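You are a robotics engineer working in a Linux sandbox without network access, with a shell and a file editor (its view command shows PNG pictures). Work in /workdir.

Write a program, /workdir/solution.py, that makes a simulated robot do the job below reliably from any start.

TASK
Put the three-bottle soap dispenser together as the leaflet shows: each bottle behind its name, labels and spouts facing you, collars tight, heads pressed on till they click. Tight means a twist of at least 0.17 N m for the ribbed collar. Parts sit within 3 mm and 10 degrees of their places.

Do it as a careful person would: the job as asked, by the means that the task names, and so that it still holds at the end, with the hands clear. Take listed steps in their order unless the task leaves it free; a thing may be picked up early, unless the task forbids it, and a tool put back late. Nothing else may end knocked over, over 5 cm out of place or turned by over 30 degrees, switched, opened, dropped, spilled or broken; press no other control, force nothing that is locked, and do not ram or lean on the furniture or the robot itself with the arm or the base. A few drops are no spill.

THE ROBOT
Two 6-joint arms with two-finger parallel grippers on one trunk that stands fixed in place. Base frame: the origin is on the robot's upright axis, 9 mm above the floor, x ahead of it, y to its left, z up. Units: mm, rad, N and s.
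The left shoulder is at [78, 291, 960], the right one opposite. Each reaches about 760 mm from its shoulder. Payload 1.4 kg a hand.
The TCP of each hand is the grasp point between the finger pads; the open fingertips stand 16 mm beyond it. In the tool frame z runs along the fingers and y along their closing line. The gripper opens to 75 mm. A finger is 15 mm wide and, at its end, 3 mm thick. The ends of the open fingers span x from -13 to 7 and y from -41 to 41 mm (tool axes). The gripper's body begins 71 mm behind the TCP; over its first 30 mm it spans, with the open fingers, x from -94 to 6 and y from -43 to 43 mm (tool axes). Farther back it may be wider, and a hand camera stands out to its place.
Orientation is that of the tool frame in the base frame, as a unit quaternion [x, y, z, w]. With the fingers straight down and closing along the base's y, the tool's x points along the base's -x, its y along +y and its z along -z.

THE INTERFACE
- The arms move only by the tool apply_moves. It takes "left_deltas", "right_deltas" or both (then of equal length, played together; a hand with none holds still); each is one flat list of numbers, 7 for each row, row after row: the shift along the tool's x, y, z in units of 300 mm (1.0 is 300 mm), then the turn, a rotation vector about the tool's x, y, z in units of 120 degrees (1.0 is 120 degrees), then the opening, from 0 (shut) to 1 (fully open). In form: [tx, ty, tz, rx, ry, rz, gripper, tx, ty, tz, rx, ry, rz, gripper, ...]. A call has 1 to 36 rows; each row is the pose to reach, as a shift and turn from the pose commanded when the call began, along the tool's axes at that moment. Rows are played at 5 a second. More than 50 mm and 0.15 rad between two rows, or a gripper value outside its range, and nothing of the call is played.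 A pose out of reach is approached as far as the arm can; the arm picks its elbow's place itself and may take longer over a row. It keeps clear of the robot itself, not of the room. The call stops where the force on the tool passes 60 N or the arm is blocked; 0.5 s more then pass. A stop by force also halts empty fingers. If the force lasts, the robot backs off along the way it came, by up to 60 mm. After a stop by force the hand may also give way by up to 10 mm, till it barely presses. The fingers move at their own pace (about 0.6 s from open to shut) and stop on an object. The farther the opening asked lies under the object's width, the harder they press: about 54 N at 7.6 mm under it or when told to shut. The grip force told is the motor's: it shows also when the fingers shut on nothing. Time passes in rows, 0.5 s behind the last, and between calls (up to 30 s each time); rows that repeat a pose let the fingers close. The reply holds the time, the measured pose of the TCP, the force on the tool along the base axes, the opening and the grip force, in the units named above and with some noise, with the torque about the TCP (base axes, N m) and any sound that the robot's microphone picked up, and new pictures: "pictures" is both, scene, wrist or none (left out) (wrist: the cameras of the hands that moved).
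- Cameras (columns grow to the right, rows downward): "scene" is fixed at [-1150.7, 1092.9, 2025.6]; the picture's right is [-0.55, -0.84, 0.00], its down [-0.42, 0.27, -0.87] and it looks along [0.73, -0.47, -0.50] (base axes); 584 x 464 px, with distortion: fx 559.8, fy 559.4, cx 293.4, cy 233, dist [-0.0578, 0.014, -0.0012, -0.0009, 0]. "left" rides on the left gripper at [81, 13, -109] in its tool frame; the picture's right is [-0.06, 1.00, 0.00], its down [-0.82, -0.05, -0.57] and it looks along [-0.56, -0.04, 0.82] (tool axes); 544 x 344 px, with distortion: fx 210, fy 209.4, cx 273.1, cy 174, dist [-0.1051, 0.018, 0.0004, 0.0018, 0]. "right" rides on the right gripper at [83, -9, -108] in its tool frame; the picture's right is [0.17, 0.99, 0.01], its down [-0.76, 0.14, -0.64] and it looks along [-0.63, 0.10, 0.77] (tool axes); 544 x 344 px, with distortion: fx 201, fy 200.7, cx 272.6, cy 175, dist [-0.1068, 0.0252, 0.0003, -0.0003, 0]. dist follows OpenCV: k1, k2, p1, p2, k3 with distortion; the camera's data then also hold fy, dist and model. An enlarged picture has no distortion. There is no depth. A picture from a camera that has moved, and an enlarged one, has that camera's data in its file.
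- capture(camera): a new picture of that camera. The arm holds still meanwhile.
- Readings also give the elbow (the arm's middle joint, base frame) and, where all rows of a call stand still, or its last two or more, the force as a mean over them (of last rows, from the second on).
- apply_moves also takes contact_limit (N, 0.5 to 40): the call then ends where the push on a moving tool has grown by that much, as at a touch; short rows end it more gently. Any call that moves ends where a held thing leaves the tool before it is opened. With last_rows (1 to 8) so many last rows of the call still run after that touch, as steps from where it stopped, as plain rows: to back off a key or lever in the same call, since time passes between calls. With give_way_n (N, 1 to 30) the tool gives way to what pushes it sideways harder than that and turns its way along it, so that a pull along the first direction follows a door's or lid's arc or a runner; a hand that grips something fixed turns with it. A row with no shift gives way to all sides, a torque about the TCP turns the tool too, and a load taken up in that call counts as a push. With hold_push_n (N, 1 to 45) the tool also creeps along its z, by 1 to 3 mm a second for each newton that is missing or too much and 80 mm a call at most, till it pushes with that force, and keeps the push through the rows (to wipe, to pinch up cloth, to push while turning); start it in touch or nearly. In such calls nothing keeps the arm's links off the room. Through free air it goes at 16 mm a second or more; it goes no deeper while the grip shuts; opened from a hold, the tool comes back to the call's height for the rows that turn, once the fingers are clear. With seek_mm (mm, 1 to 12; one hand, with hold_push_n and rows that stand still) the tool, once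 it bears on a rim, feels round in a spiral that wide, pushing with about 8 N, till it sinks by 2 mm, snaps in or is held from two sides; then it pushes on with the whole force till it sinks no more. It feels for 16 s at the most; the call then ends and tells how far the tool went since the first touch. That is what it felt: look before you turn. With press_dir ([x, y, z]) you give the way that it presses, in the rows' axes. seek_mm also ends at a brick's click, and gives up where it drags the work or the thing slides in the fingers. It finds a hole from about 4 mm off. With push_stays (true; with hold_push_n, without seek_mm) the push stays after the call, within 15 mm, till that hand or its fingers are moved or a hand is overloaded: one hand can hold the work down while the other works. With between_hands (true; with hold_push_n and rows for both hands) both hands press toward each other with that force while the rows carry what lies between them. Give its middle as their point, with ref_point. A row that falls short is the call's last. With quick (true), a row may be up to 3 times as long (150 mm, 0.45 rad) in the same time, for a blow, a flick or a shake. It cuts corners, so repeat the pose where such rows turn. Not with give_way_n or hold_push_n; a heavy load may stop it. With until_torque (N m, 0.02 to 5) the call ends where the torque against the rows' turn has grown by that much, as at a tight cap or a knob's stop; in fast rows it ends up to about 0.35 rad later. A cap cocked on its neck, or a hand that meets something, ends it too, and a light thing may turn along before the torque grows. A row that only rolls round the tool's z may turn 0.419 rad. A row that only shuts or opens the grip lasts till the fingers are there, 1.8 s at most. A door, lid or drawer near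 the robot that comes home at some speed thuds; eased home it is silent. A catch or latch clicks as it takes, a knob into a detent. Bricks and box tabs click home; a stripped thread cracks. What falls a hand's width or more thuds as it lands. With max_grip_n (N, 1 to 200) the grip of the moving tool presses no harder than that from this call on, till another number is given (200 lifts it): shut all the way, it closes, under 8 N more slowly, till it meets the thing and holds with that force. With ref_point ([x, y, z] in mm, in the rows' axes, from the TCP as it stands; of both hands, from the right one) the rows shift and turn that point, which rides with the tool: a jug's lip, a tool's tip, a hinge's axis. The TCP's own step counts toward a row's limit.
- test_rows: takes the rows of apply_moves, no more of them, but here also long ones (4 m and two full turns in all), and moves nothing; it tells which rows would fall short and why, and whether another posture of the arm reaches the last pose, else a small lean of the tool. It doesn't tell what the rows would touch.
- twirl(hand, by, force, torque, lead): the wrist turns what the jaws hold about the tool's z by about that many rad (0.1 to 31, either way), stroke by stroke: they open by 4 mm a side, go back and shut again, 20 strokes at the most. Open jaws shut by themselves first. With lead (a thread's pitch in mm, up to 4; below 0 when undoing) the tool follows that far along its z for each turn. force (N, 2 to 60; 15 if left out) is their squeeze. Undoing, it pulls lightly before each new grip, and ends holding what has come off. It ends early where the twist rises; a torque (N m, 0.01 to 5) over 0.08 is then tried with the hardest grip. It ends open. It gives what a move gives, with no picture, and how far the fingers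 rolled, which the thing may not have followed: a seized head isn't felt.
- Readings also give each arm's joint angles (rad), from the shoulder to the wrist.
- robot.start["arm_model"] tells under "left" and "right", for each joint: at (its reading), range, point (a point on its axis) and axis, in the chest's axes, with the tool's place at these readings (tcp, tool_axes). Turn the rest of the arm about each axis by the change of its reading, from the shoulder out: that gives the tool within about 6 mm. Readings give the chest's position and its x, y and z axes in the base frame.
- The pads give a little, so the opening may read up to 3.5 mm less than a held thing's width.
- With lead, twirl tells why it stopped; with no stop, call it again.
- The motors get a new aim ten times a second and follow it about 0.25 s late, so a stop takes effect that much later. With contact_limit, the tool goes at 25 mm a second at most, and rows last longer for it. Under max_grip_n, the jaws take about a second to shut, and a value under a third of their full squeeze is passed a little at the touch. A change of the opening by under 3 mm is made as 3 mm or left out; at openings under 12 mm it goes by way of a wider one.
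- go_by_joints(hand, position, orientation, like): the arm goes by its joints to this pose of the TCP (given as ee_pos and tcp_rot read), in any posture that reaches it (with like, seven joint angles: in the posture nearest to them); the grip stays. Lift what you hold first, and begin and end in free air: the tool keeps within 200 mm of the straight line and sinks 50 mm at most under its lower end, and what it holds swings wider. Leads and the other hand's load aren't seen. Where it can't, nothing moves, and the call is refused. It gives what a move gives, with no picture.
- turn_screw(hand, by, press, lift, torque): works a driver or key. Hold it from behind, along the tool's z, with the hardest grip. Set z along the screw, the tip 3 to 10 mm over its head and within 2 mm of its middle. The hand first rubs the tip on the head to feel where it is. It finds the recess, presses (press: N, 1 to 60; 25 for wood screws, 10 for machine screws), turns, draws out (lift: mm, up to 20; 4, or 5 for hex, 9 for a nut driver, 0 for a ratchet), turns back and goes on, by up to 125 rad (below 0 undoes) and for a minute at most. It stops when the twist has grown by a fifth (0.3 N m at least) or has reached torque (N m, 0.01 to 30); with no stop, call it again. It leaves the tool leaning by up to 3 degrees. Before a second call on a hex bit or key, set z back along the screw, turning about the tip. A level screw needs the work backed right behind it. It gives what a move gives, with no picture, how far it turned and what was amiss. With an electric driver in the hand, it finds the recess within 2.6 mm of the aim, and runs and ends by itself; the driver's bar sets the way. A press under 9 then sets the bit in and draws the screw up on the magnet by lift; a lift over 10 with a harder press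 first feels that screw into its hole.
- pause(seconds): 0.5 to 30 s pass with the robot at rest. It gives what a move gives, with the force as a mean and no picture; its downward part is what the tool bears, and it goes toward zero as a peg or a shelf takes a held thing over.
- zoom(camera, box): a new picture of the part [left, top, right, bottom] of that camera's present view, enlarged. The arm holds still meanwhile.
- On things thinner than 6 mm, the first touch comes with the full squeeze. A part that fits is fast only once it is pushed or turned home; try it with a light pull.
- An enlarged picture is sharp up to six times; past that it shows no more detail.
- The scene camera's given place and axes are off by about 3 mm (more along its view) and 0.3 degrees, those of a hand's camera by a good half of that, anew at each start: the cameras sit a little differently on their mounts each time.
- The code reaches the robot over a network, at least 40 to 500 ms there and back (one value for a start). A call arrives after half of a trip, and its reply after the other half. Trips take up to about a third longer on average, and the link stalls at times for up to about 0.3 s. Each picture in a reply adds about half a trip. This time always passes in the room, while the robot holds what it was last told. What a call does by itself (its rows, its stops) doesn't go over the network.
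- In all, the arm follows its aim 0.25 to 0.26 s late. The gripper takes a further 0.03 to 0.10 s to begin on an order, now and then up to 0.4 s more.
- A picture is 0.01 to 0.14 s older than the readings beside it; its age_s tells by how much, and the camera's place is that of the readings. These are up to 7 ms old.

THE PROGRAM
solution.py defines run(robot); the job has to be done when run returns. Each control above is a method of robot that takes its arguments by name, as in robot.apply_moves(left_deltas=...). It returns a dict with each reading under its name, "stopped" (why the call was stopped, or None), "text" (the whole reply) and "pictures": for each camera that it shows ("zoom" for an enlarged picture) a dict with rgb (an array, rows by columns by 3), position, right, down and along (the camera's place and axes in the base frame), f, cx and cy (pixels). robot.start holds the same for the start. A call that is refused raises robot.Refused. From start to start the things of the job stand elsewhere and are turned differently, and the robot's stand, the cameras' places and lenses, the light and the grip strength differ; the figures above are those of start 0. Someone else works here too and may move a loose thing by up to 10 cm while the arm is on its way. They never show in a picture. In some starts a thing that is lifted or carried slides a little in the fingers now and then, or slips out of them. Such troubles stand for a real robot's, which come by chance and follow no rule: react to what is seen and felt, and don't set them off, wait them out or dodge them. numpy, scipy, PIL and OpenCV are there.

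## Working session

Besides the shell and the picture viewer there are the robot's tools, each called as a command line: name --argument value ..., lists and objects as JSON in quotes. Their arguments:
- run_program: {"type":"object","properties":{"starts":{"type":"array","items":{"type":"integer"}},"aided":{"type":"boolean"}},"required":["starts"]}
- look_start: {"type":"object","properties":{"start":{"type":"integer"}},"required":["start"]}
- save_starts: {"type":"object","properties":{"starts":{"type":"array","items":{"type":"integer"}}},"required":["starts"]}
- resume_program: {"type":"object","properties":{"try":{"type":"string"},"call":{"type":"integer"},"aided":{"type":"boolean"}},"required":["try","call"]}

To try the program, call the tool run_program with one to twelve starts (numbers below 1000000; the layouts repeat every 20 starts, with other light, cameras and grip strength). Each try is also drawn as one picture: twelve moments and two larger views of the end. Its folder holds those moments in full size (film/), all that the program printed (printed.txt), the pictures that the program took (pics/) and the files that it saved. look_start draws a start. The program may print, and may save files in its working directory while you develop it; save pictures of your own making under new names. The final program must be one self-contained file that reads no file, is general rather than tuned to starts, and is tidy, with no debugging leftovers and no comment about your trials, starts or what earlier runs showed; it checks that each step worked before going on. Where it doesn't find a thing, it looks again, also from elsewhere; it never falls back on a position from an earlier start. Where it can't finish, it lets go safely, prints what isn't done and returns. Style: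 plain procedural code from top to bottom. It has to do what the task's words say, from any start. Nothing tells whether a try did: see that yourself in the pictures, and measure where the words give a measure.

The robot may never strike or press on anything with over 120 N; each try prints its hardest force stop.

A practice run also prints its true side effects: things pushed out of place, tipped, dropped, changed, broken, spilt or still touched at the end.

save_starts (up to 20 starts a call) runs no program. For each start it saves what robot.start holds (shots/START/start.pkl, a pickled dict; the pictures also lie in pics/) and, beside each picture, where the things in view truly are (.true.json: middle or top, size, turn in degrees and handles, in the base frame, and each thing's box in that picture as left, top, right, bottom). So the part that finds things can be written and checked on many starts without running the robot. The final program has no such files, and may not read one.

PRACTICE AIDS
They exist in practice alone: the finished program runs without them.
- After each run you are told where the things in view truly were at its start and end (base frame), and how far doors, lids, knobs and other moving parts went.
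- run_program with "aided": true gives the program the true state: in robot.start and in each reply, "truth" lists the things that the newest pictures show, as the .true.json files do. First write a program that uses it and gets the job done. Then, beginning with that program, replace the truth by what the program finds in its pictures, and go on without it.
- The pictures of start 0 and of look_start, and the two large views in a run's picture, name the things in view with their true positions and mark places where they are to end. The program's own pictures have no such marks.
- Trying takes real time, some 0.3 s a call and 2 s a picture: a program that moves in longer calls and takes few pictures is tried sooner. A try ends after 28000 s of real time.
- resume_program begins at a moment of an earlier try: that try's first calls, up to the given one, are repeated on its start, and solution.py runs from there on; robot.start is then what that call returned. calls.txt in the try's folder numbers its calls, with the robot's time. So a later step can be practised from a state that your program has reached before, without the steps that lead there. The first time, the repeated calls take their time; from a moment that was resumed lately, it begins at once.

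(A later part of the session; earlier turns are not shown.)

```bash
cd /workdir && for r in runs/019_*; do echo == $r; grep -h FINAL $r/notes.txt | cut -c1-900; done
```

```text
== runs/019_start500
[630 1648s 92c 37.3m] FINAL shambo [-68.5   0.7  14.9  -1. ] t0 | pumpst [ -68.6    1.8   31.7 -141. ] t0 | condbo [ 0.   0.  14.9 -1. ] t0 | pumpst [-1.1 -0.1 31.7 52. ] t0 | soapbo [67.5 -0.7 14.9  0. ] t0 | pumpst [66.4 -0.8 31.7 44. ] t0 | neckpl [ -1.1  -0.1 114.6 180. ] t0 | ribbco [-68.5   0.7 125.6  81. ] t0 | pumphe [-68.2   1.6 158.4   1. ] t0 | ribbco [  0.    0.  125.6   5. ] t0 | pumphe [ -0.5  -0.2 158.4   0. ] t0 | ribbco [ 67.5  -0.7 125.6 -16. ] t0 | pumphe [ 67.   -1.  158.4   0. ] t0
== runs/019_start501
[708 1831s 104c 42.1m] FINAL shambo [-67.2   0.4  14.3   0. ] t0 | pumpst [-67.1  -0.7  31.  -70. ] t0 | condbo [ 1.2 -0.9 14.3 -1. ] t0 | pumpst [  1.3  -2.   31.  -85. ] t0 | soapbo [69.3 -0.2 14.3 -1. ] t0 | pumpst [69.5 -1.2 31.  58. ] t0 | neckpl [  0.   -0.  114.7   0. ] t0 | ribbco [-67.2   0.4 125.7 168. ] t0 | pumphe [-67.1  -0.8 158.2   0. ] t2 | ribbco [  1.2  -0.9 125.7  17. ] t0 | pumphe [  1.4  -1.1 158.2  -1. ] t0 | ribbco [  69.3   -0.2  125.7 -137. ] t0 | pumphe [ 69.5  -1.4 158.2   0. ] t0
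== runs/019_start504
[671 1604s 101c 37.0m] FINAL shambo [-69.4  -0.6  14.7   0. ] t0 | pumpst [ -69.5   -1.7   31.5 -118. ] t0 | condbo [-1.1  0.1 14.7 -1. ] t0 | pumpst [  -1.1   -1.    31.5 -146. ] t0 | soapbo [67.3 -0.3 14.7  0. ] t0 | pumpst [ 66.2  -0.3  31.5 127. ] t0 | neckpl [ -1.1   0.1 114.3   0. ] t0 | ribbco [ -69.4   -0.6  125.3 -144. ] t0 | pumphe [-69.   -1.9 159.1   0. ] t1 | ribbco [ -1.1   0.1 125.3  35. ] t0 | pumphe [ -1.6  -0.1 159.1   0. ] t0 | ribbco [ 67.3  -0.3 125.3  69. ] t0 | pumphe [ 65.6  -0.4 159.1   0. ] t0
== runs/019_start505
[638 1454s 84c 34.6m] FINAL shambo [-68.4  -0.4  14.3  -1. ] t0 | pumpst [-68.4  -0.4  31.3  -7. ] t0 | condbo [ 0.   0.  14.3  0. ] t0 | pumpst [   0.2    1.    31.3 -156. ] t0 | soapbo [68.6  1.4 14.3  0. ] t0 | pumpst [  67.4    0.6   31.3 -159. ] t0 | neckpl [   0.     0.   114.6 -179. ] t0 | ribbco [ -68.4   -0.4  125.  -149. ] t0 | pumphe [-68.5   0.6 158.6   2. ] t0 | ribbco [  0.   0. 125. -24.] t0 | pumphe [  0.1   1.  158.6   1. ] t0 | ribbco [ 68.6   1.4 125.  -63. ] t0 | pumphe [ 67.2   0.5 158.6   1. ] t0
== runs/019_start506
[707 1514s 104c 37.6m] FINAL shambo [-68.8   0.5  14.2  -1. ] t0 | pumpst [-69.6   1.7  30.5 103. ] t0 | condbo [-1.   0.2 14.2 -1. ] t0 | pumpst [  -1.2   -0.8   30.5 -110. ] t0 | soapbo [66.7 -1.  14.2  0. ] t0 | pumpst [ 67.9  -0.2  30.5 -94. ] t0 | neckpl [  -1.     0.2  113.3 -180. ] t0 | ribbco [ -68.8    0.5  125.3 -151. ] t0 | pumphe [-69.1   0.7 157.9   0. ] t0 | ribbco [ -1.    0.2 125.3 153. ] t0 | pumphe [ -1.5  -0.5 157.9   0. ] t1 | ribbco [ 66.7  -1.  125.3 -38. ] t0 | pumphe [ 67.6   0.  157.9   0. ] t0
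== runs/019_start507
[637 1443s 94c 32.9m] FINAL shambo [-68.9  -0.7  14.1   0. ] t0 | pumpst [ -68.9   -0.7   31.8 -172. ] t0 | condbo [-0.   0.  14.1  0. ] t0 | pumpst [ -1.2  -0.9  31.8 -13. ] t0 | soapbo [67.7 -0.1 14.1  0. ] t0 | pumpst [67.7 -0.1 31.8 44. ] t0 | neckpl [ -0.    0.  114.5   0. ] t0 | ribbco [ -68.9   -0.7  125.3 -157. ] t0 | pumphe [-69.5  -0.9 158.8  -1. ] t0 | ribbco [ -0.    0.  125.3 132. ] t0 | pumphe [ -0.8  -1.1 158.8  -1. ] t0 | ribbco [ 67.7  -0.1 125.3 112. ] t0 | pumphe [ 66.9  -0.2 158.8   0. ] t0
== runs/019_start508
[782 1702s 113c 38.9m] FINAL shambo [-68.3  -1.   14.3  -1. ] t0 | pumpst [-68.4   0.1  31.3 -61. ] t0 | condbo [ 0.   0.  14.3  0. ] t0 | pumpst [   0.     0.    31.3 -175. ] t0 | soapbo [67.3  0.9 14.3  0. ] t0 | pumpst [  67.3    0.9   31.3 -100. ] t0 | neckpl [   0.     0.   114.5 -180. ] t0 | ribbco [ -68.3   -1.   125.  -142. ] t0 | pumphe [-68.2   0.2 158.6  -1. ] t1 | ribbco [  0.   0. 125.  18.] t0 | pumphe [  0.1   0.1 158.6   0. ] t1 | ribbco [  67.3    0.9  125.  -126. ] t0 | pumphe [ 67.2   1.  158.6   1. ] t0
== runs/019_start510
[696 1570s 101c 34.8m] FINAL shambo [-68.9  -0.9  13.9   0. ] t0 | pumpst [ -68.9   -0.9   31.5 -172. ] t0 | condbo [ 0.   0.  13.9 -1. ] t0 | pumpst [-1.  -0.1 31.5 20. ] t0 | soapbo [67.9 -0.3 13.9  0. ] t0 | pumpst [  67.9   -0.3   31.5 -104. ] t0 | neckpl [  -1.    -0.1  114.1 -180. ] t0 | ribbco [-68.9  -0.9 124.9 128. ] t0 | pumphe [-68.7   0.1 157.2  -1. ] t0 | ribbco [  0.    0.  124.9  79. ] t0 | pumphe [ -1.2  -0.2 157.2   1. ] t0 | ribbco [ 67.9  -0.3 124.9 -19. ] t0 | pumphe [ 67.3  -0.5 158.3  -2. ] t0
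== runs/019_start512
[627 1549s 93c 37.5m] FINAL shambo [-68.7  -0.1  12.9   0. ] t0 | pumpst [-68.7  -0.1  30.5 133. ] t0 | condbo [ 0.   0.  12.9  0. ] t0 | pumpst [ 0.   0.  30.5 -6. ] t0 | soapbo [67.6  1.2 12.9 -1. ] t0 | pumpst [ 68.6   1.2  30.5 -58. ] t0 | neckpl [ -1.1  -0.  113.2 180. ] t0 | ribbco [ -68.7   -0.1  125.1 -122. ] t0 | pumphe [-68.8  -0.2 157.5   2. ] t0 | ribbco [  0.    0.  125.1 -57. ] t0 | pumphe [ -0.    1.  157.5   1. ] t0 | ribbco [  67.6    1.2  125.1 -111. ] t0 | pumphe [ 68.6   1.1 157.5   1. ] t0
== runs/019_start514
[731 1728s 102c 41.4m] FINAL shambo [-67.5   0.4  13.8  -1. ] t0 | pumpst [-67.5   0.4  31.4 -45. ] t0 | condbo [ 0.   0.  13.8 -1. ] t0 | pumpst [ 1.1 -0.1 31.4 33. ] t0 | soapbo [67.5 -0.4 13.8 -1. ] t0 | pumpst [  67.5   -1.4   31.4 -100. ] t0 | neckpl [  1.1  -0.1 114.  179. ] t0 | ribbco [-67.5   0.4 124.8 -74. ] t0 | pumphe [-67.4   0.3 158.1   2. ] t0 | ribbco [  0.    0.  124.8 135. ] t0 | pumphe [  1.   -0.1 158.1   3. ] t2 | ribbco [ 67.5  -0.4 124.8 146. ] t0 | pumphe [ 67.6  -1.5 158.1   2. ] t1
== runs/019_start515
[680 1480s 99c 37.9m] FINAL shambo [-68.3  -0.5  15.    0. ] t0 | pumpst [-68.3  -0.5  31.8  36. ] t0 | condbo [-1.  -0.3 15.   0. ] t0 | pumpst [ -1.   -0.3  31.8 110. ] t0 | soapbo [68.3  0.5 15.   0. ] t0 | pumpst [  68.5   -0.6   31.8 -112. ] t0 | neckpl [   0.     0.   114.7 -180. ] t0 | ribbco [-68.3  -0.5 125.7 -54. ] t0 | pumphe [-69.   -1.1 158.6   1. ] t0 | ribbco [ -1.   -0.3 125.7 -75. ] t0 | pumphe [ -0.6   0.4 158.6  -1. ] t0 | ribbco [ 68.3   0.5 125.7 118. ] t0 | pumphe [ 67.7  -0.2 158.6   0. ] t0
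== runs/019_start518
[731 1560s 103c 38.9m] FINAL shambo [-67.1   0.1  13.9  -2. ] t0 | pumpst [ -68.1    0.    31.1 -138. ] t0 | condbo [-0.   0.  13.9 -1. ] t0 | pumpst [ -0.    0.   31.1 -70. ] t0 | soapbo [68.2 -1.1 13.9 -1. ] t0 | pumpst [68.1 -0.  31.1 57. ] t0 | neckpl [  0.1  -1.  113.5  -1. ] t0 | ribbco [ -67.1    0.1  125.1 -110. ] t0 | pumphe [-68.1   0.1 158.    1. ] t0 | ribbco [ -0.    0.  125.1  96. ] t0 | pumphe [  0.2   0.1 158.    0. ] t0 | ribbco [ 68.2  -1.1 125.1  75. ] t0 | pumphe [ 67.3  -0.1 158.    0. ] t0
```

```bash
cd /workdir && for r in runs/019_*; do echo == $r; grep -h -B1 "stroke.* 0.32 " $r/notes.txt | grep stroke | cut -c1-200; done
```

```text
== runs/019_start500
[340 853s 54c 18.6m]   stroke 1.65 1.47 0.32 [-0.34 -0.03  0.42] 30.6 41.3 [0.1, 0.0, 0.16] [-0.8 -0.8  1.1] True
[428 1132s 62c 25.3m]   stroke 2.00 1.99 0.32 [0.46 0.37 2.09] 30.3 40.8 [0.0, -0.03, 0.08] [-0.2 -0.1  0.5] True
[513 1395s 70c 31.3m]   stroke 1.91 1.88 0.32 [ 0.96  0.48 -0.37] 30.6 40.9 [0.03, 0.03, 0.09] [-0.8  0.2  0.9] True
== runs/019_start501
[389 958s 62c 19.5m]   stroke 1.65 1.62 0.32 [-1.21 -0.21  0.1 ] 31.0 41.7 [0.01, -0.04, 0.08] [-0.7  0.4  0.2] True
[475 1222s 71c 25.9m]   stroke 1.47 1.45 0.32 [-0.18 -0.12  0.25] 30.7 41.6 [0.0, 0.14, 0.15] [-1.5 -1.5  0.5] True
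[561 1493s 79c 32.6m]   stroke 1.30 0.80 0.32 [ 0.16 -0.7  -2.42] 31.0 41.4 [-0.03, -0.07, 0.17] [ 0.2 -0.8  0.5] False
[573 1525s 79c 33.5m]   stroke 1.30 1.27 0.32 [-1.98  0.07 -0.9 ] 31.0 42.2 [-0.03, -0.05, 0.09] [-0.6  0.7  0.1] True
== runs/019_start504
[325 733s 51c 16.6m]   stroke 1.47 1.44 0.32 [-1.06  0.07 -2.1 ] 30.8 43.3 [0.1, 0.03, 0.08] [-0.7 -0.1  0.5] True
[407 978s 59c 22.8m]   stroke 2.08 2.08 0.32 [ 2.22 -0.36  2.06] 30.8 44.0 [0.0, 0.0, 0.03] [-0.2  0.2 -0.5] True
[505 1267s 71c 29.3m]   stroke 1.91 1.89 0.32 [-1.   -1.18  0.11] 30.4 44.8 [-0.02, 0.0, 0.01] [ 0.2  0.5 -0.1] True
== runs/019_start505
[350 766s 56c 16.9m]   stroke 2.00 1.98 0.32 [-0.51 -1.64 -1.36] 32.0 45.3 [0.02, 0.01, 0.05] [ 0.6 -0.6  0.5] True
[424 974s 62c 21.6m]   stroke 1.91 1.78 0.32 [ 0.71  0.18 -0.16] 31.5 44.5 [0.04, -0.02, 0.06] [-0.8  0.5 -0.3] True
[500 1180s 67c 26.2m]   stroke 1.91 1.86 0.32 [ 0.82  0.18 -0.48] 31.7 43.6 [0.02, 0.01, 0.08] [-0.7 -0.2 -0.5] True
== runs/019_start506
[387 777s 59c 19.4m]   stroke 1.21 1.08 0.32 [-0.93 -0.56 -0.77] 32.4 41.5 [0.14, -0.11, 0.17] [ 0.  -1.4 -0.1] True
[484 1040s 67c 26.0m]   stroke 1.47 1.46 0.32 [-0.66  1.57  0.89] 32.9 41.3 [0.07, -0.05, 0.07] [-0.9  0.3  0.2] True
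[570 1277s 74c 32.2m]   stroke 2.08 2.06 0.32 [0.62 0.31 0.45] 32.4 41.7 [0.0, -0.01, 0.05] [0.7 0.1 0.2] True
== runs/019_start507
[329 714s 57c 15.9m]   stroke 1.56 1.55 0.32 [-1.56 -0.73 -2.2 ] 31.0 41.4 [0.1, 0.08, 0.09] [-1.   0.1  1. ] True
[414 952s 65c 21.5m]   stroke 1.91 1.90 0.32 [-0.42 -0.82  0.56] 31.0 40.4 [0.01, -0.03, 0.11] [0.6 0.4 0.2] True
[502 1197s 73c 27.1m]   stroke 2.00 1.99 0.32 [-0.35 -3.54  0.95] 31.4 40.6 [0.0, -0.03, 0.06] [-0.4  0.   0.8] True
== runs/019_start508
[430 882s 67c 19.4m]   stroke 1.30 1.24 0.32 [-0.29 -1.45  0.81] 32.1 39.1 [-0.03, 0.16, 0.07] [-0.7 -0.5  0.4] True
[535 1167s 76c 26.1m]   stroke 1.30 1.17 0.32 [-1.88 -0.29 -0.19] 32.1 39.9 [0.12, 0.05, 0.05] [-1.4 -0.1  1.1] True
[640 1443s 84c 32.9m]   stroke 1.38 1.35 0.32 [-0.93  1.39 -2.21] 31.5 41.2 [0.07, 0.06, 0.02] [-0.3 -0.1  0.2] True
== runs/019_start510
[374 812s 60c 17.0m]   stroke 1.30 1.28 0.32 [-2.16 -0.32 -0.2 ] 30.8 43.5 [0.13, 0.11, 0.07] [-1.5  1.6  0.6] True
[457 1043s 68c 22.2m]   stroke 1.47 0.98 0.32 [-0.65 -0.07 -0.03] 31.2 42.8 [-0.03, -0.1, 0.1] [-2.9 -0.1  0.2] False
[471 1073s 69c 22.9m]   stroke 1.47 1.46 0.32 [-1.23  1.04 -0.5 ] 31.0 42.4 [-0.06, -0.08, 0.13] [ 0.1  0.  -0.9] True
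[552 1290s 77c 28.1m]   stroke 1.56 1.56 0.32 [-1.49 -1.53  0.25] 31.0 41.1 [0.03, 0.01, 0.12] [-0.8  1.   1.1] True
== runs/019_start512
[320 750s 52c 16.5m]   stroke 1.38 1.25 0.32 [-0.31 -0.74 -0.03] 31.4 41.9 [-0.01, -0.06, 0.02] [-0.3 -1.2  0.5] True
[402 999s 61c 23.2m]   stroke 1.47 1.21 0.32 [-1.17 -0.78 -1.54] 31.4 41.5 [0.07, 0.01, 0.07] [-1.  -0.2  0.7] True
[474 1226s 68c 29.3m]   stroke 1.65 1.38 0.32 [-1.07 -1.22 -2.56] 30.7 41.5 [-0.01, -0.02, 0.13] [-0.9 -0.3 -0.4] True
== runs/019_start514
[379 854s 59c 18.9m]   stroke 1.30 1.20 0.32 [-1.69 -1.   -0.63] 30.8 41.3 [0.04, 0.04, 0.13] [-0.3 -0.3 -0.3] True
[477 1141s 67c 26.3m]   stroke 1.38 1.20 0.32 [-1.6  -0.64 -1.86] 30.8 40.1 [0.12, 0.08, 0.12] [-0.2  0.8  2.1] True
[575 1424s 75c 33.1m]   stroke 1.47 1.42 0.32 [0.15 1.46 1.79] 31.2 39.2 [0.03, 0.02, 0.07] [-0.5  0.   0.6] True
== runs/019_start515
[344 694s 60c 17.0m]   stroke 1.30 1.28 0.32 [ 0.19 -1.16 -0.73] 30.5 44.4 [0.04, 0.06, 0.16] [-0.3 -1.   0.1] True
[439 949s 68c 23.4m]   stroke 1.38 1.35 0.32 [-0.32 -2.34 -2.13] 30.2 46.3 [0.13, 0.06, 0.1] [0.7 0.2 1.4] True
[531 1195s 76c 29.5m]   stroke 1.38 1.36 0.32 [-2.05 -2.1  -1.12] 30.8 41.4 [-0.04, 0.02, 0.07] [-0.3 -0.6  0.9] True
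== runs/019_start518
[387 775s 59c 18.5m]   stroke 1.47 1.00 0.32 [-0.12  0.69  0.4 ] 31.2 42.6 [0.0, -0.25, 0.35] [-3.6 -2.4 -0.5] False
[401 801s 60c 19.2m]   stroke 1.47 1.44 0.32 [ 0.05 -1.33 -1.76] 31.2 42.2 [-0.01, 0.0, 0.07] [-0.6 -0.9  0. ] True
[500 1061s 68c 26.0m]   stroke 1.38 1.24 0.32 [-0.07 -0.77 -1.64] 31.2 40.1 [-0.01, 0.08, 0.06] [-1.4 -0.4  0.3] True
[595 1318s 77c 32.3m]   stroke 1.47 1.33 0.32 [-0.32  3.01  0.33] 31.5 41.7 [-0.03, -0.05, 0.07] [ 0.6 -0.2  0.8] True
```

```bash
cd /workdir && grep -h -E "stroke|TEXT|collar \[" runs/019_start504/notes.txt | cut -c1-260 | sed -n 1,90p
```

```text
[10 8s 8c 0.6m]   candidate collar [354.52 -20.13   0.06  -0.    -0.    -0.  ] quality 0.78 0.73 [0.37 0.1  0.05]
[10 8s 8c 0.6m]       true ribbed collar [352.11 -18.45   0.47 108.  ] tilt 0 ERR [ 2.41 -1.68 -0.41] 
[11 8s 8c 0.6m]   candidate collar [216.98 -28.75   0.11  -0.01  -0.     0.  ] quality 0.76 0.78 [0.4  0.1  0.04]
[11 8s 8c 0.6m]       true ribbed collar [215.94 -27.22   0.47 -62.  ] tilt 0 ERR [ 1.04 -1.53 -0.36] 
[12 8s 8c 0.6m]   candidate collar [273.34   2.69  -0.    -0.01  -0.    -0.  ] quality 0.76 0.78 [0.36 0.1  0.06]
[12 8s 8c 0.6m]       true ribbed collar [271.64   3.79   0.47  87.  ] tilt 0 ERR [ 1.7  -1.1  -0.47] 
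[237 467s 46c 9.7m]   again collar [-0.07 -0.55  0.74 -0.01 -0.01 -0.  ] quality 0.78
[240 472s 47c 9.8m]   again collar [-0.24 -0.9   0.49 -0.02 -0.01 -0.  ] quality 0.85
[247 482s 47c 10.0m]       true ribbed collar [ 68.61   4.95 183.96 148.  ] tilt 1 ERR [ 0.47 -0.8  -0.12] 
[263 519s 48c 11.3m] CONFIRM collar [ 0.44  0.05 -1.18 -1.23 -0.06 -0.  ] quality 0.82
[263 519s 48c 11.3m]       true ribbed collar [ 67.32   0.74 134.9  148.  ] tilt 0 ERR [ 0.52 -0.46  0.22] 
[267 532s 49c 11.5m]   collar [ 67.8    0.46 135.19] expected [ 67.4    0.06 136.3 ] quality 0.82
[267 532s 49c 11.5m]       true ribbed collar [ 67.29   0.74 134.84 148.  ] tilt 0 ERR [ 0.4  -0.27  0.34] 
[270 547s 49c 11.9m]   stroke 2.44 -0.01 0.15 [ 2.51  0.1  -1.73] 31.6 16.1 [-0.08, -0.05, 0.13] [-12.7   3.6  -0.4] False
[275 568s 49c 12.4m]   stroke 2.44 -0.01 0.15 [ 2.72  0.18 -2.21] 31.2 17.0 [-0.11, -0.1, 0.09] [-12.6   4.7   0.3] False
[279 576s 50c 12.5m]   collar [ 68.1   -0.41 133.07] expected [ 67.67   0.33 133.22] quality 0.81
[279 576s 50c 12.5m]       true ribbed collar [  67.28    0.74  132.68 -133.  ] tilt 0 ERR [ 0.72 -1.05  0.38] 
[282 590s 50c 12.9m]   stroke 2.44 0.00 0.15 [ 1.85 -0.41  2.58] 30.8 16.3 [-0.03, 0.02, 0.11] [-12.1   3.4   0.4] False
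[287 612s 50c 13.4m]   stroke 2.44 -0.01 0.15 [ 1.89  0.55 -0.82] 31.6 16.7 [-0.04, -0.07, 0.09] [-10.5   2.6  -0.3] False
[291 620s 50c 13.6m]   collar [ 68.03  -0.76 130.81] expected [ 67.95  -0.16 130.78] quality 0.80
[291 620s 50c 13.6m]       true ribbed collar [ 67.27   0.74 130.53 -52.  ] tilt 0 ERR [ 0.64 -1.38  0.28] 
[294 633s 50c 13.9m]   stroke 2.44 0.00 0.15 [ 1.21  0.43 -1.42] 31.2 16.2 [-0.01, -0.11, 0.1] [-10.    3.5   0.6] False
[299 655s 50c 14.5m]   stroke 2.44 -0.00 0.15 [ 2.12  0.92 -2.21] 30.8 16.5 [-0.07, -0.05, 0.07] [-0.4 -0.3  0. ] False
[303 663s 50c 14.7m]   collar [ 67.98  -0.4  128.41] expected [ 68.01  -0.56 128.47] quality 0.83
[303 663s 50c 14.7m]       true ribbed collar [ 67.26   0.74 128.38  28.  ] tilt 0 ERR [ 0.61 -1.06  0.03] 
[306 677s 50c 15.1m]   stroke 2.44 0.01 0.15 [ 1.   -1.1   2.28] 31.6 16.2 [-0.02, 0.07, 0.05] [-7.2  2.7  0.6] False
[311 699s 50c 15.6m]   stroke 2.44 0.00 0.15 [ 1.3  0.3 -0.3] 30.8 16.8 [0.01, -0.04, 0.1] [-12.9   4.5  -0.3] False
[315 708s 51c 15.8m]   collar [ 68.29  -0.67 126.05] expected [ 67.99  -0.45 126.1 ] quality 0.78
[315 708s 51c 15.8m]       true ribbed collar [ 68.26  -0.38 126.25 105.  ] tilt 0 ERR [-0.09 -0.24 -0.2 ] 
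[318 718s 51c 16.2m] TEXT apply_moves ['stopped in row 8 (left hand): the torque grew by the amount asked; the commanded pose is now the measured one']
[318 718s 51c 16.2m]   stroke 2.44 1.78 0.15 [-0.63  0.38  0.89] 30.8 17.2 [-0.05, -0.06, -0.03] [-3.6  3.8  0.1] True
[322 724s 51c 16.4m]   collar [ 67.63  -0.55 125.63] expected [ 68.19  -0.6  125.75] quality 0.71
[322 724s 51c 16.4m]       true ribbed collar [ 67.25   0.74 125.16  69.  ] tilt 0 ERR [ 0.39 -1.12  0.47] 
[325 733s 51c 16.6m] TEXT apply_moves ['stopped in row 6 (left hand): the torque grew by the amount asked; the commanded pose is now the measured one']
[325 733s 51c 16.6m]   stroke 1.47 1.44 0.32 [-1.06  0.07 -2.1 ] 30.8 43.3 [0.1, 0.03, 0.08] [-0.7 -0.1  0.5] True
[332 738s 52c 16.7m] CONFIRM collar [ 0.09  0.12 -0.26 -1.07  0.53 -0.  ] quality 0.77
[332 738s 52c 16.7m]       true ribbed collar [ 67.27   0.74 125.2   67.  ] tilt 0 ERR [ 0.71 -1.03  0.24] 
[336 752s 55c 17.0m]   again collar [ 0.26 -0.57  0.53 -0.01 -0.02 -0.  ] quality 0.84
[339 756s 55c 17.1m]   again collar [ 0.3  -0.43  0.13 -0.03 -0.02 -0.  ] quality 0.84
[346 766s 56c 17.3m]       true ribbed collar [ -1.18  -2.07 179.55 116.  ] tilt 0 ERR [ 0.72  0.11 -0.38] 
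[359 793s 57c 18.1m] CONFIRM collar [ 0.62 -0.33 -1.04 -0.84 -0.19 -0.  ] quality 0.80
[359 793s 57c 18.1m]       true ribbed collar [  0.     0.   134.79 116.  ] tilt 0 ERR [-0.01 -0.01  0.47] 
[363 807s 58c 18.2m]   collar [ -0.26  -0.08 134.35] expected [ -0.6   0.2 136.3] quality 0.80
[363 807s 58c 18.2m]       true ribbed collar [  0.     0.   134.77 116.  ] tilt 0 ERR [-0.22  0.1  -0.42] 
[366 827s 58c 18.9m]   stroke 3.67 -0.00 0.15 [ 2.44 -1.24 -0.52] 30.4 17.0 [-0.04, -0.04, 0.08] [ 5.9 -4.8  2. ] False
[372 854s 58c 19.6m]   stroke 3.67 -0.00 0.15 [ 2.22 -1.35  1.69] 30.4 17.1 [-0.1, -0.06, 0.12] [ 5.2 -4.4  2.7] False
[377 865s 58c 19.7m]   collar [ -0.84  -0.2  130.68] expected [ -0.38   0.01 131.5 ] quality 0.71
[377 865s 58c 19.7m]       true ribbed collar [  0.     0.   131.58  55.  ] tilt 0 ERR [-0.92 -0.08 -0.9 ] 
[380 883s 58c 20.4m]   stroke 3.67 0.01 0.15 [ 2.25 -1.18  2.79] 30.4 16.5 [-0.06, 0.02, 0.1] [ 4.6 -3.2  3.6] False
[386 912s 58c 21.2m]   stroke 3.67 0.00 0.15 [ 0.54 -1.75  2.56] 30.4 16.7 [-0.03, 0.0, 0.1] [-2.9  0.3  0.9] False
[391 923s 59c 21.3m]   collar [ -0.46  -0.43 127.46] expected [ -0.69  -0.13 127.45] quality 0.68
[391 923s 59c 21.3m]       true ribbed collar [  0.     0.   128.37  -4.  ] tilt 0 ERR [-0.55 -0.22 -0.91] 
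[394 941s 59c 21.9m]   stroke 3.67 0.00 0.15 [ 2.2  -1.75  1.62] 30.4 17.0 [-0.06, 0.01, 0.08] [ 1.3 -1.4  2.1] False
[400 965s 59c 22.5m] TEXT apply_moves ['stopped in row 20 (left hand): the torque grew by the amount asked; the commanded pose is now the measured one']
[400 965s 59c 22.5m]   stroke 3.67 1.70 0.15 [3.91 0.63 0.69] 30.4 16.7 [0.0, 0.04, 0.04] [0.3 0.6 1. ] True
[404 970s 59c 22.6m]   collar [ -0.03   0.22 125.68] expected [ -0.53  -0.33 125.7 ] quality 0.56
[404 970s 59c 22.6m]       true ribbed collar [ -1.06   0.06 125.18  34.  ] tilt 0 ERR [0.95 0.24 0.5 ] 
[407 978s 59c 22.8m] TEXT apply_moves ['stopped in row 5 (left hand): the torque grew by the amount asked; the commanded pose is now the measured one']
[407 978s 59c 22.8m]   stroke 2.08 2.08 0.32 [ 2.22 -0.36  2.06] 30.8 44.0 [0.0, 0.0, 0.03] [-0.2  0.2 -0.5] True
[414 983s 60c 22.9m] CONFIRM collar [ 0.41  0.27 -0.19 -0.27 -1.37 -0.  ] quality 0.75
[414 983s 60c 22.9m]       true ribbed collar [ -1.06   0.06 125.18  34.  ] tilt 0 ERR [1.08 0.28 0.32] 
[418 998s 63c 23.1m]   again collar [-0.03 -0.57 -0.01 -0.   -0.    0.  ] quality -0.06
[418 998s 63c 23.1m] LOST collar [216.98 -28.75]
[422 1012s 64c 23.3m]   candidate collar [286.6   10.03   0.08  -0.01  -0.    -0.  ] quality 0.64 0.68 [0.35 0.11 0.06]
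[422 1012s 64c 23.3m]       true ribbed collar [286.55  11.66   0.52 -66.  ] tilt 0 ERR [ 0.05 -1.62 -0.45] 
[427 1031s 67c 23.5m]   again collar [ 1.22  0.36 -0.2  -0.02  0.01 -0.  ] quality 0.89
[430 1036s 68c 23.6m]   again collar [-0.42 -1.02 -0.01 -0.02  0.01 -0.  ] quality 0.90
[439 1052s 68c 24.0m]       true ribbed collar [-67.18   0.32 186.94 -66.  ] tilt 0 ERR [ 0.85  0.28 -0.16] 
[451 1076s 69c 24.7m] CONFIRM collar [ 0.1  -0.2  -1.05 -0.83  0.75  0.  ] quality 0.80
[451 1076s 69c 24.7m]       true ribbed collar [-68.25   0.38 134.75 -65.  ] tilt 0 ERR [0.12 0.12 0.49] 
[455 1090s 70c 24.8m]   collar [-68.5    0.04 134.43] expected [-68.33   0.58 136.3 ] quality 0.81
[455 1090s 70c 24.8m]       true ribbed collar [-68.25   0.38 134.74 -65.  ] tilt 0 ERR [-0.17 -0.14 -0.31] 
[458 1109s 70c 25.5m]   stroke 3.32 -0.01 0.15 [ 0.41 -0.07  1.75] 30.8 16.8 [0.01, 0.09, 0.13] [ 2.7 -0.7  2.3] False
[464 1134s 70c 26.1m]   stroke 3.32 -0.00 0.15 [ 0.47 -0.07  2.47] 31.2 16.3 [0.0, 0.09, 0.09] [10.5 -4.6  2.4] False
[469 1145s 70c 26.3m]   collar [-68.26   0.41 131.12] expected [-68.45   0.22 131.88] quality 0.73
[469 1145s 70c 26.3m]       true ribbed collar [-68.25   0.38 131.55 -85.  ] tilt 0 ERR [-0.17  0.02 -0.43] 
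[472 1162s 70c 26.8m]   stroke 3.32 -0.01 0.15 [ 1.46  0.78 -0.23] 31.2 16.1 [0.02, -0.06, 0.11] [ 7.4 -3.4  2.6] False
[477 1183s 70c 27.4m]   stroke 3.32 -0.00 0.15 [ 1.65 -0.22 -0.39] 30.4 16.4 [-0.03, -0.1, 0.06] [ 1.9 -1.6  0.1] False
[482 1193s 71c 27.5m]   collar [-68.42  -0.04 127.87] expected [-68.32   0.35 128.2 ] quality 0.73
[482 1193s 71c 27.5m]       true ribbed collar [ -68.31   -0.69  128.35 -104.  ] tilt 0 ERR [-0.23  0.71 -0.48] 
[485 1210s 71c 28.0m]   stroke 3.32 -0.00 0.15 [ 0.62  0.12 -0.77] 31.2 17.0 [-0.02, -0.06, 0.07] [ 2.1 -0.7  0.8] False
[490 1233s 71c 28.6m]   stroke 3.32 -0.00 0.15 [ 1.27 -0.14 -0.74] 31.6 16.4 [0.0, 0.02, 0.12] [10.  -4.8  1.8] False
[495 1243s 71c 28.8m]   collar [-68.75  -0.25 124.9 ] expected [-68.39   0.09 125.7 ] quality 0.65
[495 1243s 71c 28.8m]       true ribbed collar [ -68.31   -0.69  126.22 -123.  ] tilt 0 ERR [-0.41  0.56 -1.33] 
[498 1253s 71c 29.0m] TEXT apply_moves ['stopped in row 5 (left hand): the torque grew by the amount asked; the commanded pose is now the measured one']
[498 1253s 71c 29.0m]   stroke 3.32 2.89 0.15 [ 0.09 -0.2  -1.12] 30.8 17.4 [0.05, 0.07, 0.02] [ 1.1 -0.5  0.3] True
[502 1259s 71c 29.1m]   collar [-68.02  -0.26 127.05] expected [-68.63  -0.14 125.7 ] quality 0.63
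[502 1259s 71c 29.1m]       true ribbed collar [ -68.26    0.38  125.17 -145.  ] tilt 0 ERR [ 0.09 -0.71  1.88] 
[505 1267s 71c 29.3m] TEXT apply_moves ['stopped in row 6 (left hand): the torque grew by the amount asked; the commanded pose is now the measured one']
[505 1267s 71c 29.3m]   stroke 1.91 1.89 0.32 [-1.   -1.18  0.11] 30.4 44.8 [-0.02, 0.0, 0.01] [ 0.2  0.5 -0.1] True
```

```bash
cd /workdir && cat dev/move.py
```

```text
# How far each joint trails its command through friction, and how stiff it is (N mm per rad).
FRICTION = np.array([0.003, 0.014, 0.010, 0.010, 0.007, 0.008])
STIFFNESS = np.array([80e3, 75e3, 80e3, 10e3, 10e3, 10e3])
PARKED = {hand: np.array([-0.7 * side, 0, 1.7, 1.3, 0, 0]) for hand, side in SIDE.items()}


class Failed(Exception):
    """A step that has not worked."""


def call(name, **arguments):
    try:
        reply = getattr(STATE["robot"], name)(**arguments)
    except STATE["robot"].Refused as refusal:
        raise Failed(str(refusal)) from refusal
    if "left_ee_pos" in reply:
        take_readings(reply)
    STATE["clicks"] += any(sound in reply["text"].partition("heard")[2] for sound in ("snap", "click"))
    return reply


def divide(hand, path, pace):
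    """Cuts a path of joint angles into rows."""
    rows = []
    for a, b in zip(path, path[1:]):
        rates = np.array([jacobian(hand, q) @ (b - a) for q in np.linspace(a, b, 3)])
        count = np.ceil(max(np.linalg.norm(rates[:, :3], axis=1).max() / pace, np.linalg.norm(rates[:, 3:], axis=1).max() / 0.135, 1))
        rows += list(np.linspace(a, b, int(count) + 1)[1:])
    return rows


def play(hand, path, opening=None, burst=36, **options):
    """Commands the arm through a path of joint angles, so many rows a call, and gives the last reply."""
    arm = ARMS[hand]
    if opening is not None:
        arm["opening"] = min(opening * scale() / 75, 1.0)
    rows = divide(hand, [arm["aim"], *path], 45)
    for begin in range(0, len(rows), burst):
        deltas, origin = [], inv(fk(hand, arm["aim"]))
        for q in rows[begin:begin + burst]:
            step = between(EYE, origin @ fk(hand, q))
            deltas += [*step[:3] / 300, *step[3:] / np.radians(120), arm["opening"]]
        reply = call("apply_moves", **{hand + "_deltas": [float(value) for value in deltas]}, **options)
        if reply["stopped"] or "out of reach" in reply["text"]:
            arm.update(aim=arm["q"], doubt=1.0)
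            if "until_torque" in options and "torque" in str(reply["stopped"]):
                return reply
            doubt_kit(4)
            raise Failed(reply["stopped"] or "a pose is out of reach")
        arm["aim"] = q
    return reply


def within(q):
    """The nearest joint angles that the arm can follow: inside their ranges, and with the elbow a little bent."""
    return np.clip(q + np.maximum(LOW[2] + 0.24 - q[..., 2:3], 0) * [0, -0.5, 1, -0.5, 0, 0], LOW + 0.02, HIGH - 0.02)


def straight(hand, T, pace=10.0, start=None):
    """Joint angles along a straight way to a pose, each a little ahead so as to make up for friction."""
    start = hand_pose(hand) if start is None else start
    way = between(start, T)
    count = int(max(np.linalg.norm(way[:3]) / pace, np.linalg.norm(way[3:]) / 0.1)) + 1
    path = within(joints_for(hand, np.array([shifted(start, way * k / count) for k in range(count + 1)])))
    return list(path[1:] + FRICTION * np.tanh(np.diff(path, axis=0) / 0.0005))


def lag(hand):
    """How far the tool trails its command."""
    return (fk(hand, ARMS[hand]["aim"]) - fk(hand, ARMS[hand]["q"]))[:3, 3]


def quiver(q):
    """A fading tremor about some joint angles, after which friction leaves the joints right at them."""
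    return [q + FRICTION * [1, 1, -1, 1, 1, 1] * size * (-1) ** k for k, size in enumerate(np.linspace(3, 1, 8))] + [q]


def settle(hand, T, path=None, **options):
    """Brings the tool to rest at a pose in free air, rising first or sinking last, and learns how far its command is off."""
    arm, q = ARMS[hand], within(joints_for(hand, T))
    if path is None:
        rise = 0.7 * (T - hand_pose(hand))[2, 3]
        corner = raised(hand_pose(hand) if rise > 0 else T, abs(rise))
        path = straight(hand, corner) + straight(hand, T, start=corner)
    play(hand, path + quiver(q), **options)
    if np.linalg.norm(lag(hand)) > 25:
        doubt_kit(8)
        raise Failed("something holds the hand back")
    arm["aim"] = q + arm["doubt"] * (arm["q"] - q)
    arm["doubt"] = max(arm["doubt"] / (1 + arm["doubt"]), 0.25)


def arm_joints(hand, q):
    T, points, _ = chain(hand, q)
    return np.array([to_kit(pose(p=point))[:3, 3] for point in (*points[1:5], T[:3, 3])])


def arm_shapes(hand, q, radius):
    ends = arm_joints(hand, q)
    return [([rod(radius, -radius / 2, np.linalg.norm(b - a) + radius / 2)], pose(Rotation.align_vectors(b - a, [0, 0, 1])[0].as_matrix(), a))
            for a, b in zip(ends, ends[1:])]


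def arm_balls(hand, q):
    """Balls that cover an arm from its elbow to its wrist."""
    ends = arm_joints(hand, q)[1:4]
    return np.c_[np.linspace(ends[:-1], ends[1:], 5).reshape(-1, 3), np.full(10, 35.0)]


def other(hand):
    return "left" if hand == "right" else "right"


def travel(hand, T, parking=False, **options):
    """Takes the tool to a pose: straight up as far as needed, across, and straight down. The other arm makes way if it must."""
    arm = ARMS[hand]
    balls = np.vstack([hand_balls(hand, arm["width"])] + [part_balls(thing["kind"], thing["grip"]) for thing in held_by(hand)])
    beside = arm_shapes(other(hand), ARMS[other(hand)]["q"], 70)
    ways = []
    for height in range(0, 381, 30):
        ends = [raised(end, max(height - end[2, 3], 0)) for end in (hand_pose(hand), T)]
        across = list(within(joints_for(hand, np.array(ends))))
        rows = across[:1] + divide(hand, across, 15)
        tools = np.array([hand_pose(hand, q) for q in rows])
        apart = min(gaps(tools, balls, beside).min(), gaps(EYE, np.vstack([arm_balls(hand, q) for q in rows[::-3]]), beside).min())
        room = min(gaps(tools, balls, obstacles()).min(), apart + 10, 22)
        ways.append((room - 0.03 * height, apart, ends, across))
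        if room == 22:
            break
    _, apart, ends, across = max(ways, key=lambda way: way[0])
    if room < 22: note('  TIGHT WAY', hand, _, apart, ends[0][:3, 3], ends[1][:3, 3])  #dev
    if apart < 0 and not (parking or parked(other(hand)) or held_by(other(hand))):
        park(other(hand))
        return travel(hand, T, True, **options)
    arm["doubt"] = max(arm["doubt"], 0.7)
    return settle(hand, T, straight(hand, ends[0], 30) + across + straight(hand, T, 25, ends[1]), **options)


def viewpoint(hand, point, distances, busy=(), penalty=lambda eyes: 0):
    """A free pose from which the hand's camera sees a point, clear of the other arm at the given joint angles."""
    eye, sight = ARMS[hand]["mount"][:3, 3] / scale(), np.array([-np.sin(0.3), 0, np.cos(0.3)])
    tools = np.array([pose(facing(heading, lean), point) @ pose(p=-eye - distance * sight)
                      for heading in np.radians(np.arange(0, 360, 7.5)) for lean in np.arange(-0.3, 1.0, 0.1) for distance in distances])
    costs = strain(hand, tools) + penalty(tools[:, :3, :3] @ eye + tools[:, :3, 3] - point)
    links = [link for q in (ARMS[other(hand)]["q"], *busy) for link in arm_shapes(other(hand), q, 110)]
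    able = np.isfinite(costs)
    costs[able] += np.maximum(40 - gaps(tools[able], hand_balls(hand, 75), obstacles() + links).min(-1), 0)
    best = costs.argsort()[:300]
    costs[best] += [max(-gaps(EYE, arm_balls(hand, q), links).min(), 0) for q in joints_for(hand, tools[best])]
    return tools[best[costs[best].argmin()]]


def parked(hand):
    return np.abs(ARMS[hand]["q"] - PARKED[hand]).max() < 0.1


def park(hand):
    if not parked(hand):
        travel(hand, hand_pose(hand, PARKED[hand]), parking=True)


def bearing(hand, q, point, push):
    """How much farther to command the joints so that the tool pushes down at a point with so many newtons."""
    return -push * jacobian(hand, q + joint_error(hand, q), to_base(pose(p=point))[:3, 3])[2] / STIFFNESS


def squeeze(hand, opening, force=200):
    """Opens or shuts the fingers while the arm rests."""
    return play(hand, [ARMS[hand]["aim"]] * 3, opening, max_grip_n=force)
```

```bash
cd /workdir && for s in "501 549 582" "510 444 480" "518 376 410" "512 392 410" "512 464 482"; do set -- $s; echo == $s; W=200 bash dev/show.sh runs/019_start$1 $2 $3; done; cat dev/show.sh
```

```text
== 501 549 582
== 510 444 480
== 518 376 410
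== 512 392 410
== 512 464 482
#!/bin/bash
# show.sh run from to [filter-out]
awk -v a=$2 -v b=$3 '{n=substr($1,2)+0} n>=a&&n<=b' /workdir/runs/$1/notes.txt | grep -v -E "${4:-zzzz}" | sed -E 's/ [0-9]+c [0-9.]+m\]/]/; s/ +/ /g; s/; the commanded pose.*//' | cut -c1-${W:-170}awk: fatal: cannot open file `/workdir/runs/runs/019_start501/notes.txt' for reading: No such file or directory
awk: fatal: cannot open file `/workdir/runs/runs/019_start510/notes.txt' for reading: No such file or directory
awk: fatal: cannot open file `/workdir/runs/runs/019_start518/notes.txt' for reading: No such file or directory
awk: fatal: cannot open file `/workdir/runs/runs/019_start512/notes.txt' for reading: No such file or directory
awk: fatal: cannot open file `/workdir/runs/runs/019_start512/notes.txt' for reading: No such file or directory
```

```bash
cd /workdir && for s in "501 549 582" "510 444 480" "518 376 410" "512 392 410" "512 464 482"; do set -- $s; echo == $s; W=200 bash dev/show.sh 019_start$1 $2 $3 | grep -E "stroke|true|TEXT"; done
```

```text
== 501 549 582
[549 1447s] stroke 2.09 -0.00 0.15 [1.85 0.19 0.72] 31.4 15.9 [0.08, 0.11, 0.06] [ 4.7 -3.1 3.7] False
[554 1468s] TEXT apply_moves ['stopped in row 15 (left hand): the torque grew by the amount asked
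[554 1468s] stroke 2.09 0.71 0.15 [ 2.71 2.71 -3.23] 31.4 16.2 [0.15, 0.05, -0.14] [ 5.1 -2.2 2. ] True
[558 1474s] true ribbed collar [ -67.18 0.4 126.61 -103. ] tilt 0 ERR [-0.58 -0.86 -0.06] 
[561 1493s] stroke 1.30 0.80 0.32 [ 0.16 -0.7 -2.42] 31.0 41.4 [-0.03, -0.07, 0.17] [ 0.2 -0.8 0.5] False
[566 1510s] TEXT apply_moves ['stopped in row 12 (left hand): the torque grew by the amount asked
[566 1510s] stroke 2.09 1.01 0.1875 [-0.36 0.48 -1.1 ] 30.9 20.9 [0.06, 0.0, 0.09] [ 0.7 -1. 0.1] True
[570 1515s] true ribbed collar [-67.18 0.4 125.55 167. ] tilt 0 ERR [-0.58 -0.4 0.09] 
[573 1525s] TEXT apply_moves ['stopped in row 6 (left hand): the torque grew by the amount asked
[573 1525s] stroke 1.30 1.27 0.32 [-1.98 0.07 -0.9 ] 31.0 42.2 [-0.03, -0.05, 0.09] [-0.6 0.7 0.1] True
[580 1530s] true ribbed collar [-67.18 0.4 125.55 166. ] tilt 0 ERR [-1.05 -0.99 0.04] 
== 510 444 480
[447 1012s] true ribbed collar [ 0. 0. 125.92 150. ] tilt 0 ERR [ 1.2 -1.87 0.96] 
[450 1020s] TEXT apply_moves ['stopped in row 3 (left hand): the torque grew by the amount asked
[450 1020s] stroke 2.44 2.27 0.15 [ 1.03 -0.6 -3.33] 31.2 15.9 [-0.07, -0.08, -0.03] [-5.1 3.6 0.2] True
[454 1026s] true ribbed collar [ 0. 0. 125.94 140. ] tilt 0 ERR [ 0.08 -1.35 0.55] 
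[457 1043s] stroke 1.47 0.98 0.32 [-0.65 -0.07 -0.03] 31.2 42.8 [-0.03, -0.1, 0.1] [-2.9 -0.1 0.2] False
[461 1050s] true ribbed collar [ 0. 0. 124.89 113. ] tilt 0 ERR [ 1.23 -1.77 1.74] 
[464 1060s] TEXT apply_moves ['stopped in row 7 (left hand): the torque grew by the amount asked
[464 1060s] stroke 2.44 1.85 0.1875 [-1.45 0.03 0.75] 31.5 21.6 [-0.01, -0.06, -0.01] [-5.6 2.7 0.4] True
[468 1065s] true ribbed collar [ 0. 0. 124.9 79. ] tilt 0 ERR [-0.36 -2.43 1.65] 
[471 1073s] TEXT apply_moves ['stopped in row 4 (left hand): the torque grew by the amount asked
[471 1073s] stroke 1.47 1.46 0.32 [-1.23 1.04 -0.5 ] 31.0 42.4 [-0.06, -0.08, 0.13] [ 0.1 0. -0.9] True
[478 1078s] true ribbed collar [ 0. 0. 124.9 78. ] tilt 0 ERR [-0.17 0.2 0.65] 
== 518 376 410
[377 748s] true ribbed collar [ 68.08 -0.02 126.1 162. ] tilt 0 ERR [-0.44 -0.28 -0.43] 
[380 758s] TEXT apply_moves ['stopped in row 12 (right hand): the torque grew by the amount asked
[380 758s] stroke 2.44 1.36 0.15 [ 0.45 -0.46 -2.98] 31.9 17.1 [0.02, -0.06, -0.07] [-0.9 0.1 0.2] True
[384 763s] true ribbed collar [ 68.07 -0.02 125.05 100. ] tilt 0 ERR [0.15 0.17 0.62] 
[387 775s] stroke 1.47 1.00 0.32 [-0.12 0.69 0.4 ] 31.2 42.6 [0.0, -0.25, 0.35] [-3.6 -2.4 -0.5] False
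[391 781s] true ribbed collar [ 68.2 -1.05 125.05 74. ] tilt 0 ERR [0.4 0.93 0.27] 
[394 788s] TEXT apply_moves ['stopped in row 3 (right hand): the torque grew by the amount asked
[394 788s] stroke 2.44 2.41 0.1875 [-0.58 -0.93 -2.48] 31.9 21.9 [0.04, 0.0, -0.11] [-7.1 -2.4 -0.3] True
[398 794s] true ribbed collar [ 68.07 -0.02 125.03 76. ] tilt 0 ERR [ 1.03 -0.57 0.83] 
[401 801s] TEXT apply_moves ['stopped in row 5 (right hand): the torque grew by the amount asked
[401 801s] stroke 1.47 1.44 0.32 [ 0.05 -1.33 -1.76] 31.2 42.2 [-0.01, 0.0, 0.07] [-0.6 -0.9 0. ] True
[408 805s] true ribbed collar [ 68.06 -0.02 125.03 74. ] tilt 0 ERR [-0.46 -0.37 0.5 ] 
== 512 392 410
[392 964s] true ribbed collar [ 0. 0. 125.09 33. ] tilt 0 ERR [ 0.11 -0.31 1.87] 
[395 978s] TEXT apply_moves ['stopped in row 14 (left hand): the torque grew by the amount asked
[395 978s] stroke 2.44 1.10 0.15 [ 1.49 1.26 -0.03] 31.4 15.8 [0.04, 0.01, -0.06] [ 2.9 -0.8 0.5] True
[399 983s] true ribbed collar [ -0.02 1.06 125.1 -44. ] tilt 0 ERR [-0.23 -1.76 1.09] 
[402 999s] TEXT apply_moves ['stopped in row 22 (left hand): the torque grew by the amount asked
[402 999s] stroke 1.47 1.21 0.32 [-1.17 -0.78 -1.54] 31.4 41.5 [0.07, 0.01, 0.07] [-1. -0.2 0.7] True
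[409 1004s] true ribbed collar [ 0. 0. 125.1 -58. ] tilt 0 ERR [-0.26 -0.11 0.01] 
== 512 464 482
[467 1204s] TEXT apply_moves ['stopped in row 19 (left hand): the torque grew by the amount asked
[467 1204s] stroke 2.79 0.81 0.15 [1.49 1.13 0.01] 31.4 16.2 [0.05, 0.07, -0.08] [ 7. -1.9 1.6] True
[471 1210s] true ribbed collar [ -67.63 -0.12 125.13 -108. ] tilt 0 ERR [-0.45 -1.16 1.24] 
[474 1226s] TEXT apply_moves ['stopped in row 24 (left hand): the torque grew by the amount asked
[474 1226s] stroke 1.65 1.38 0.32 [-1.07 -1.22 -2.56] 30.7 41.5 [-0.01, -0.02, 0.13] [-0.9 -0.3 -0.4] True
[481 1231s] true ribbed collar [ -67.63 -0.12 125.13 -123. ] tilt 0 ERR [-0.76 -0.37 0.45] 
```

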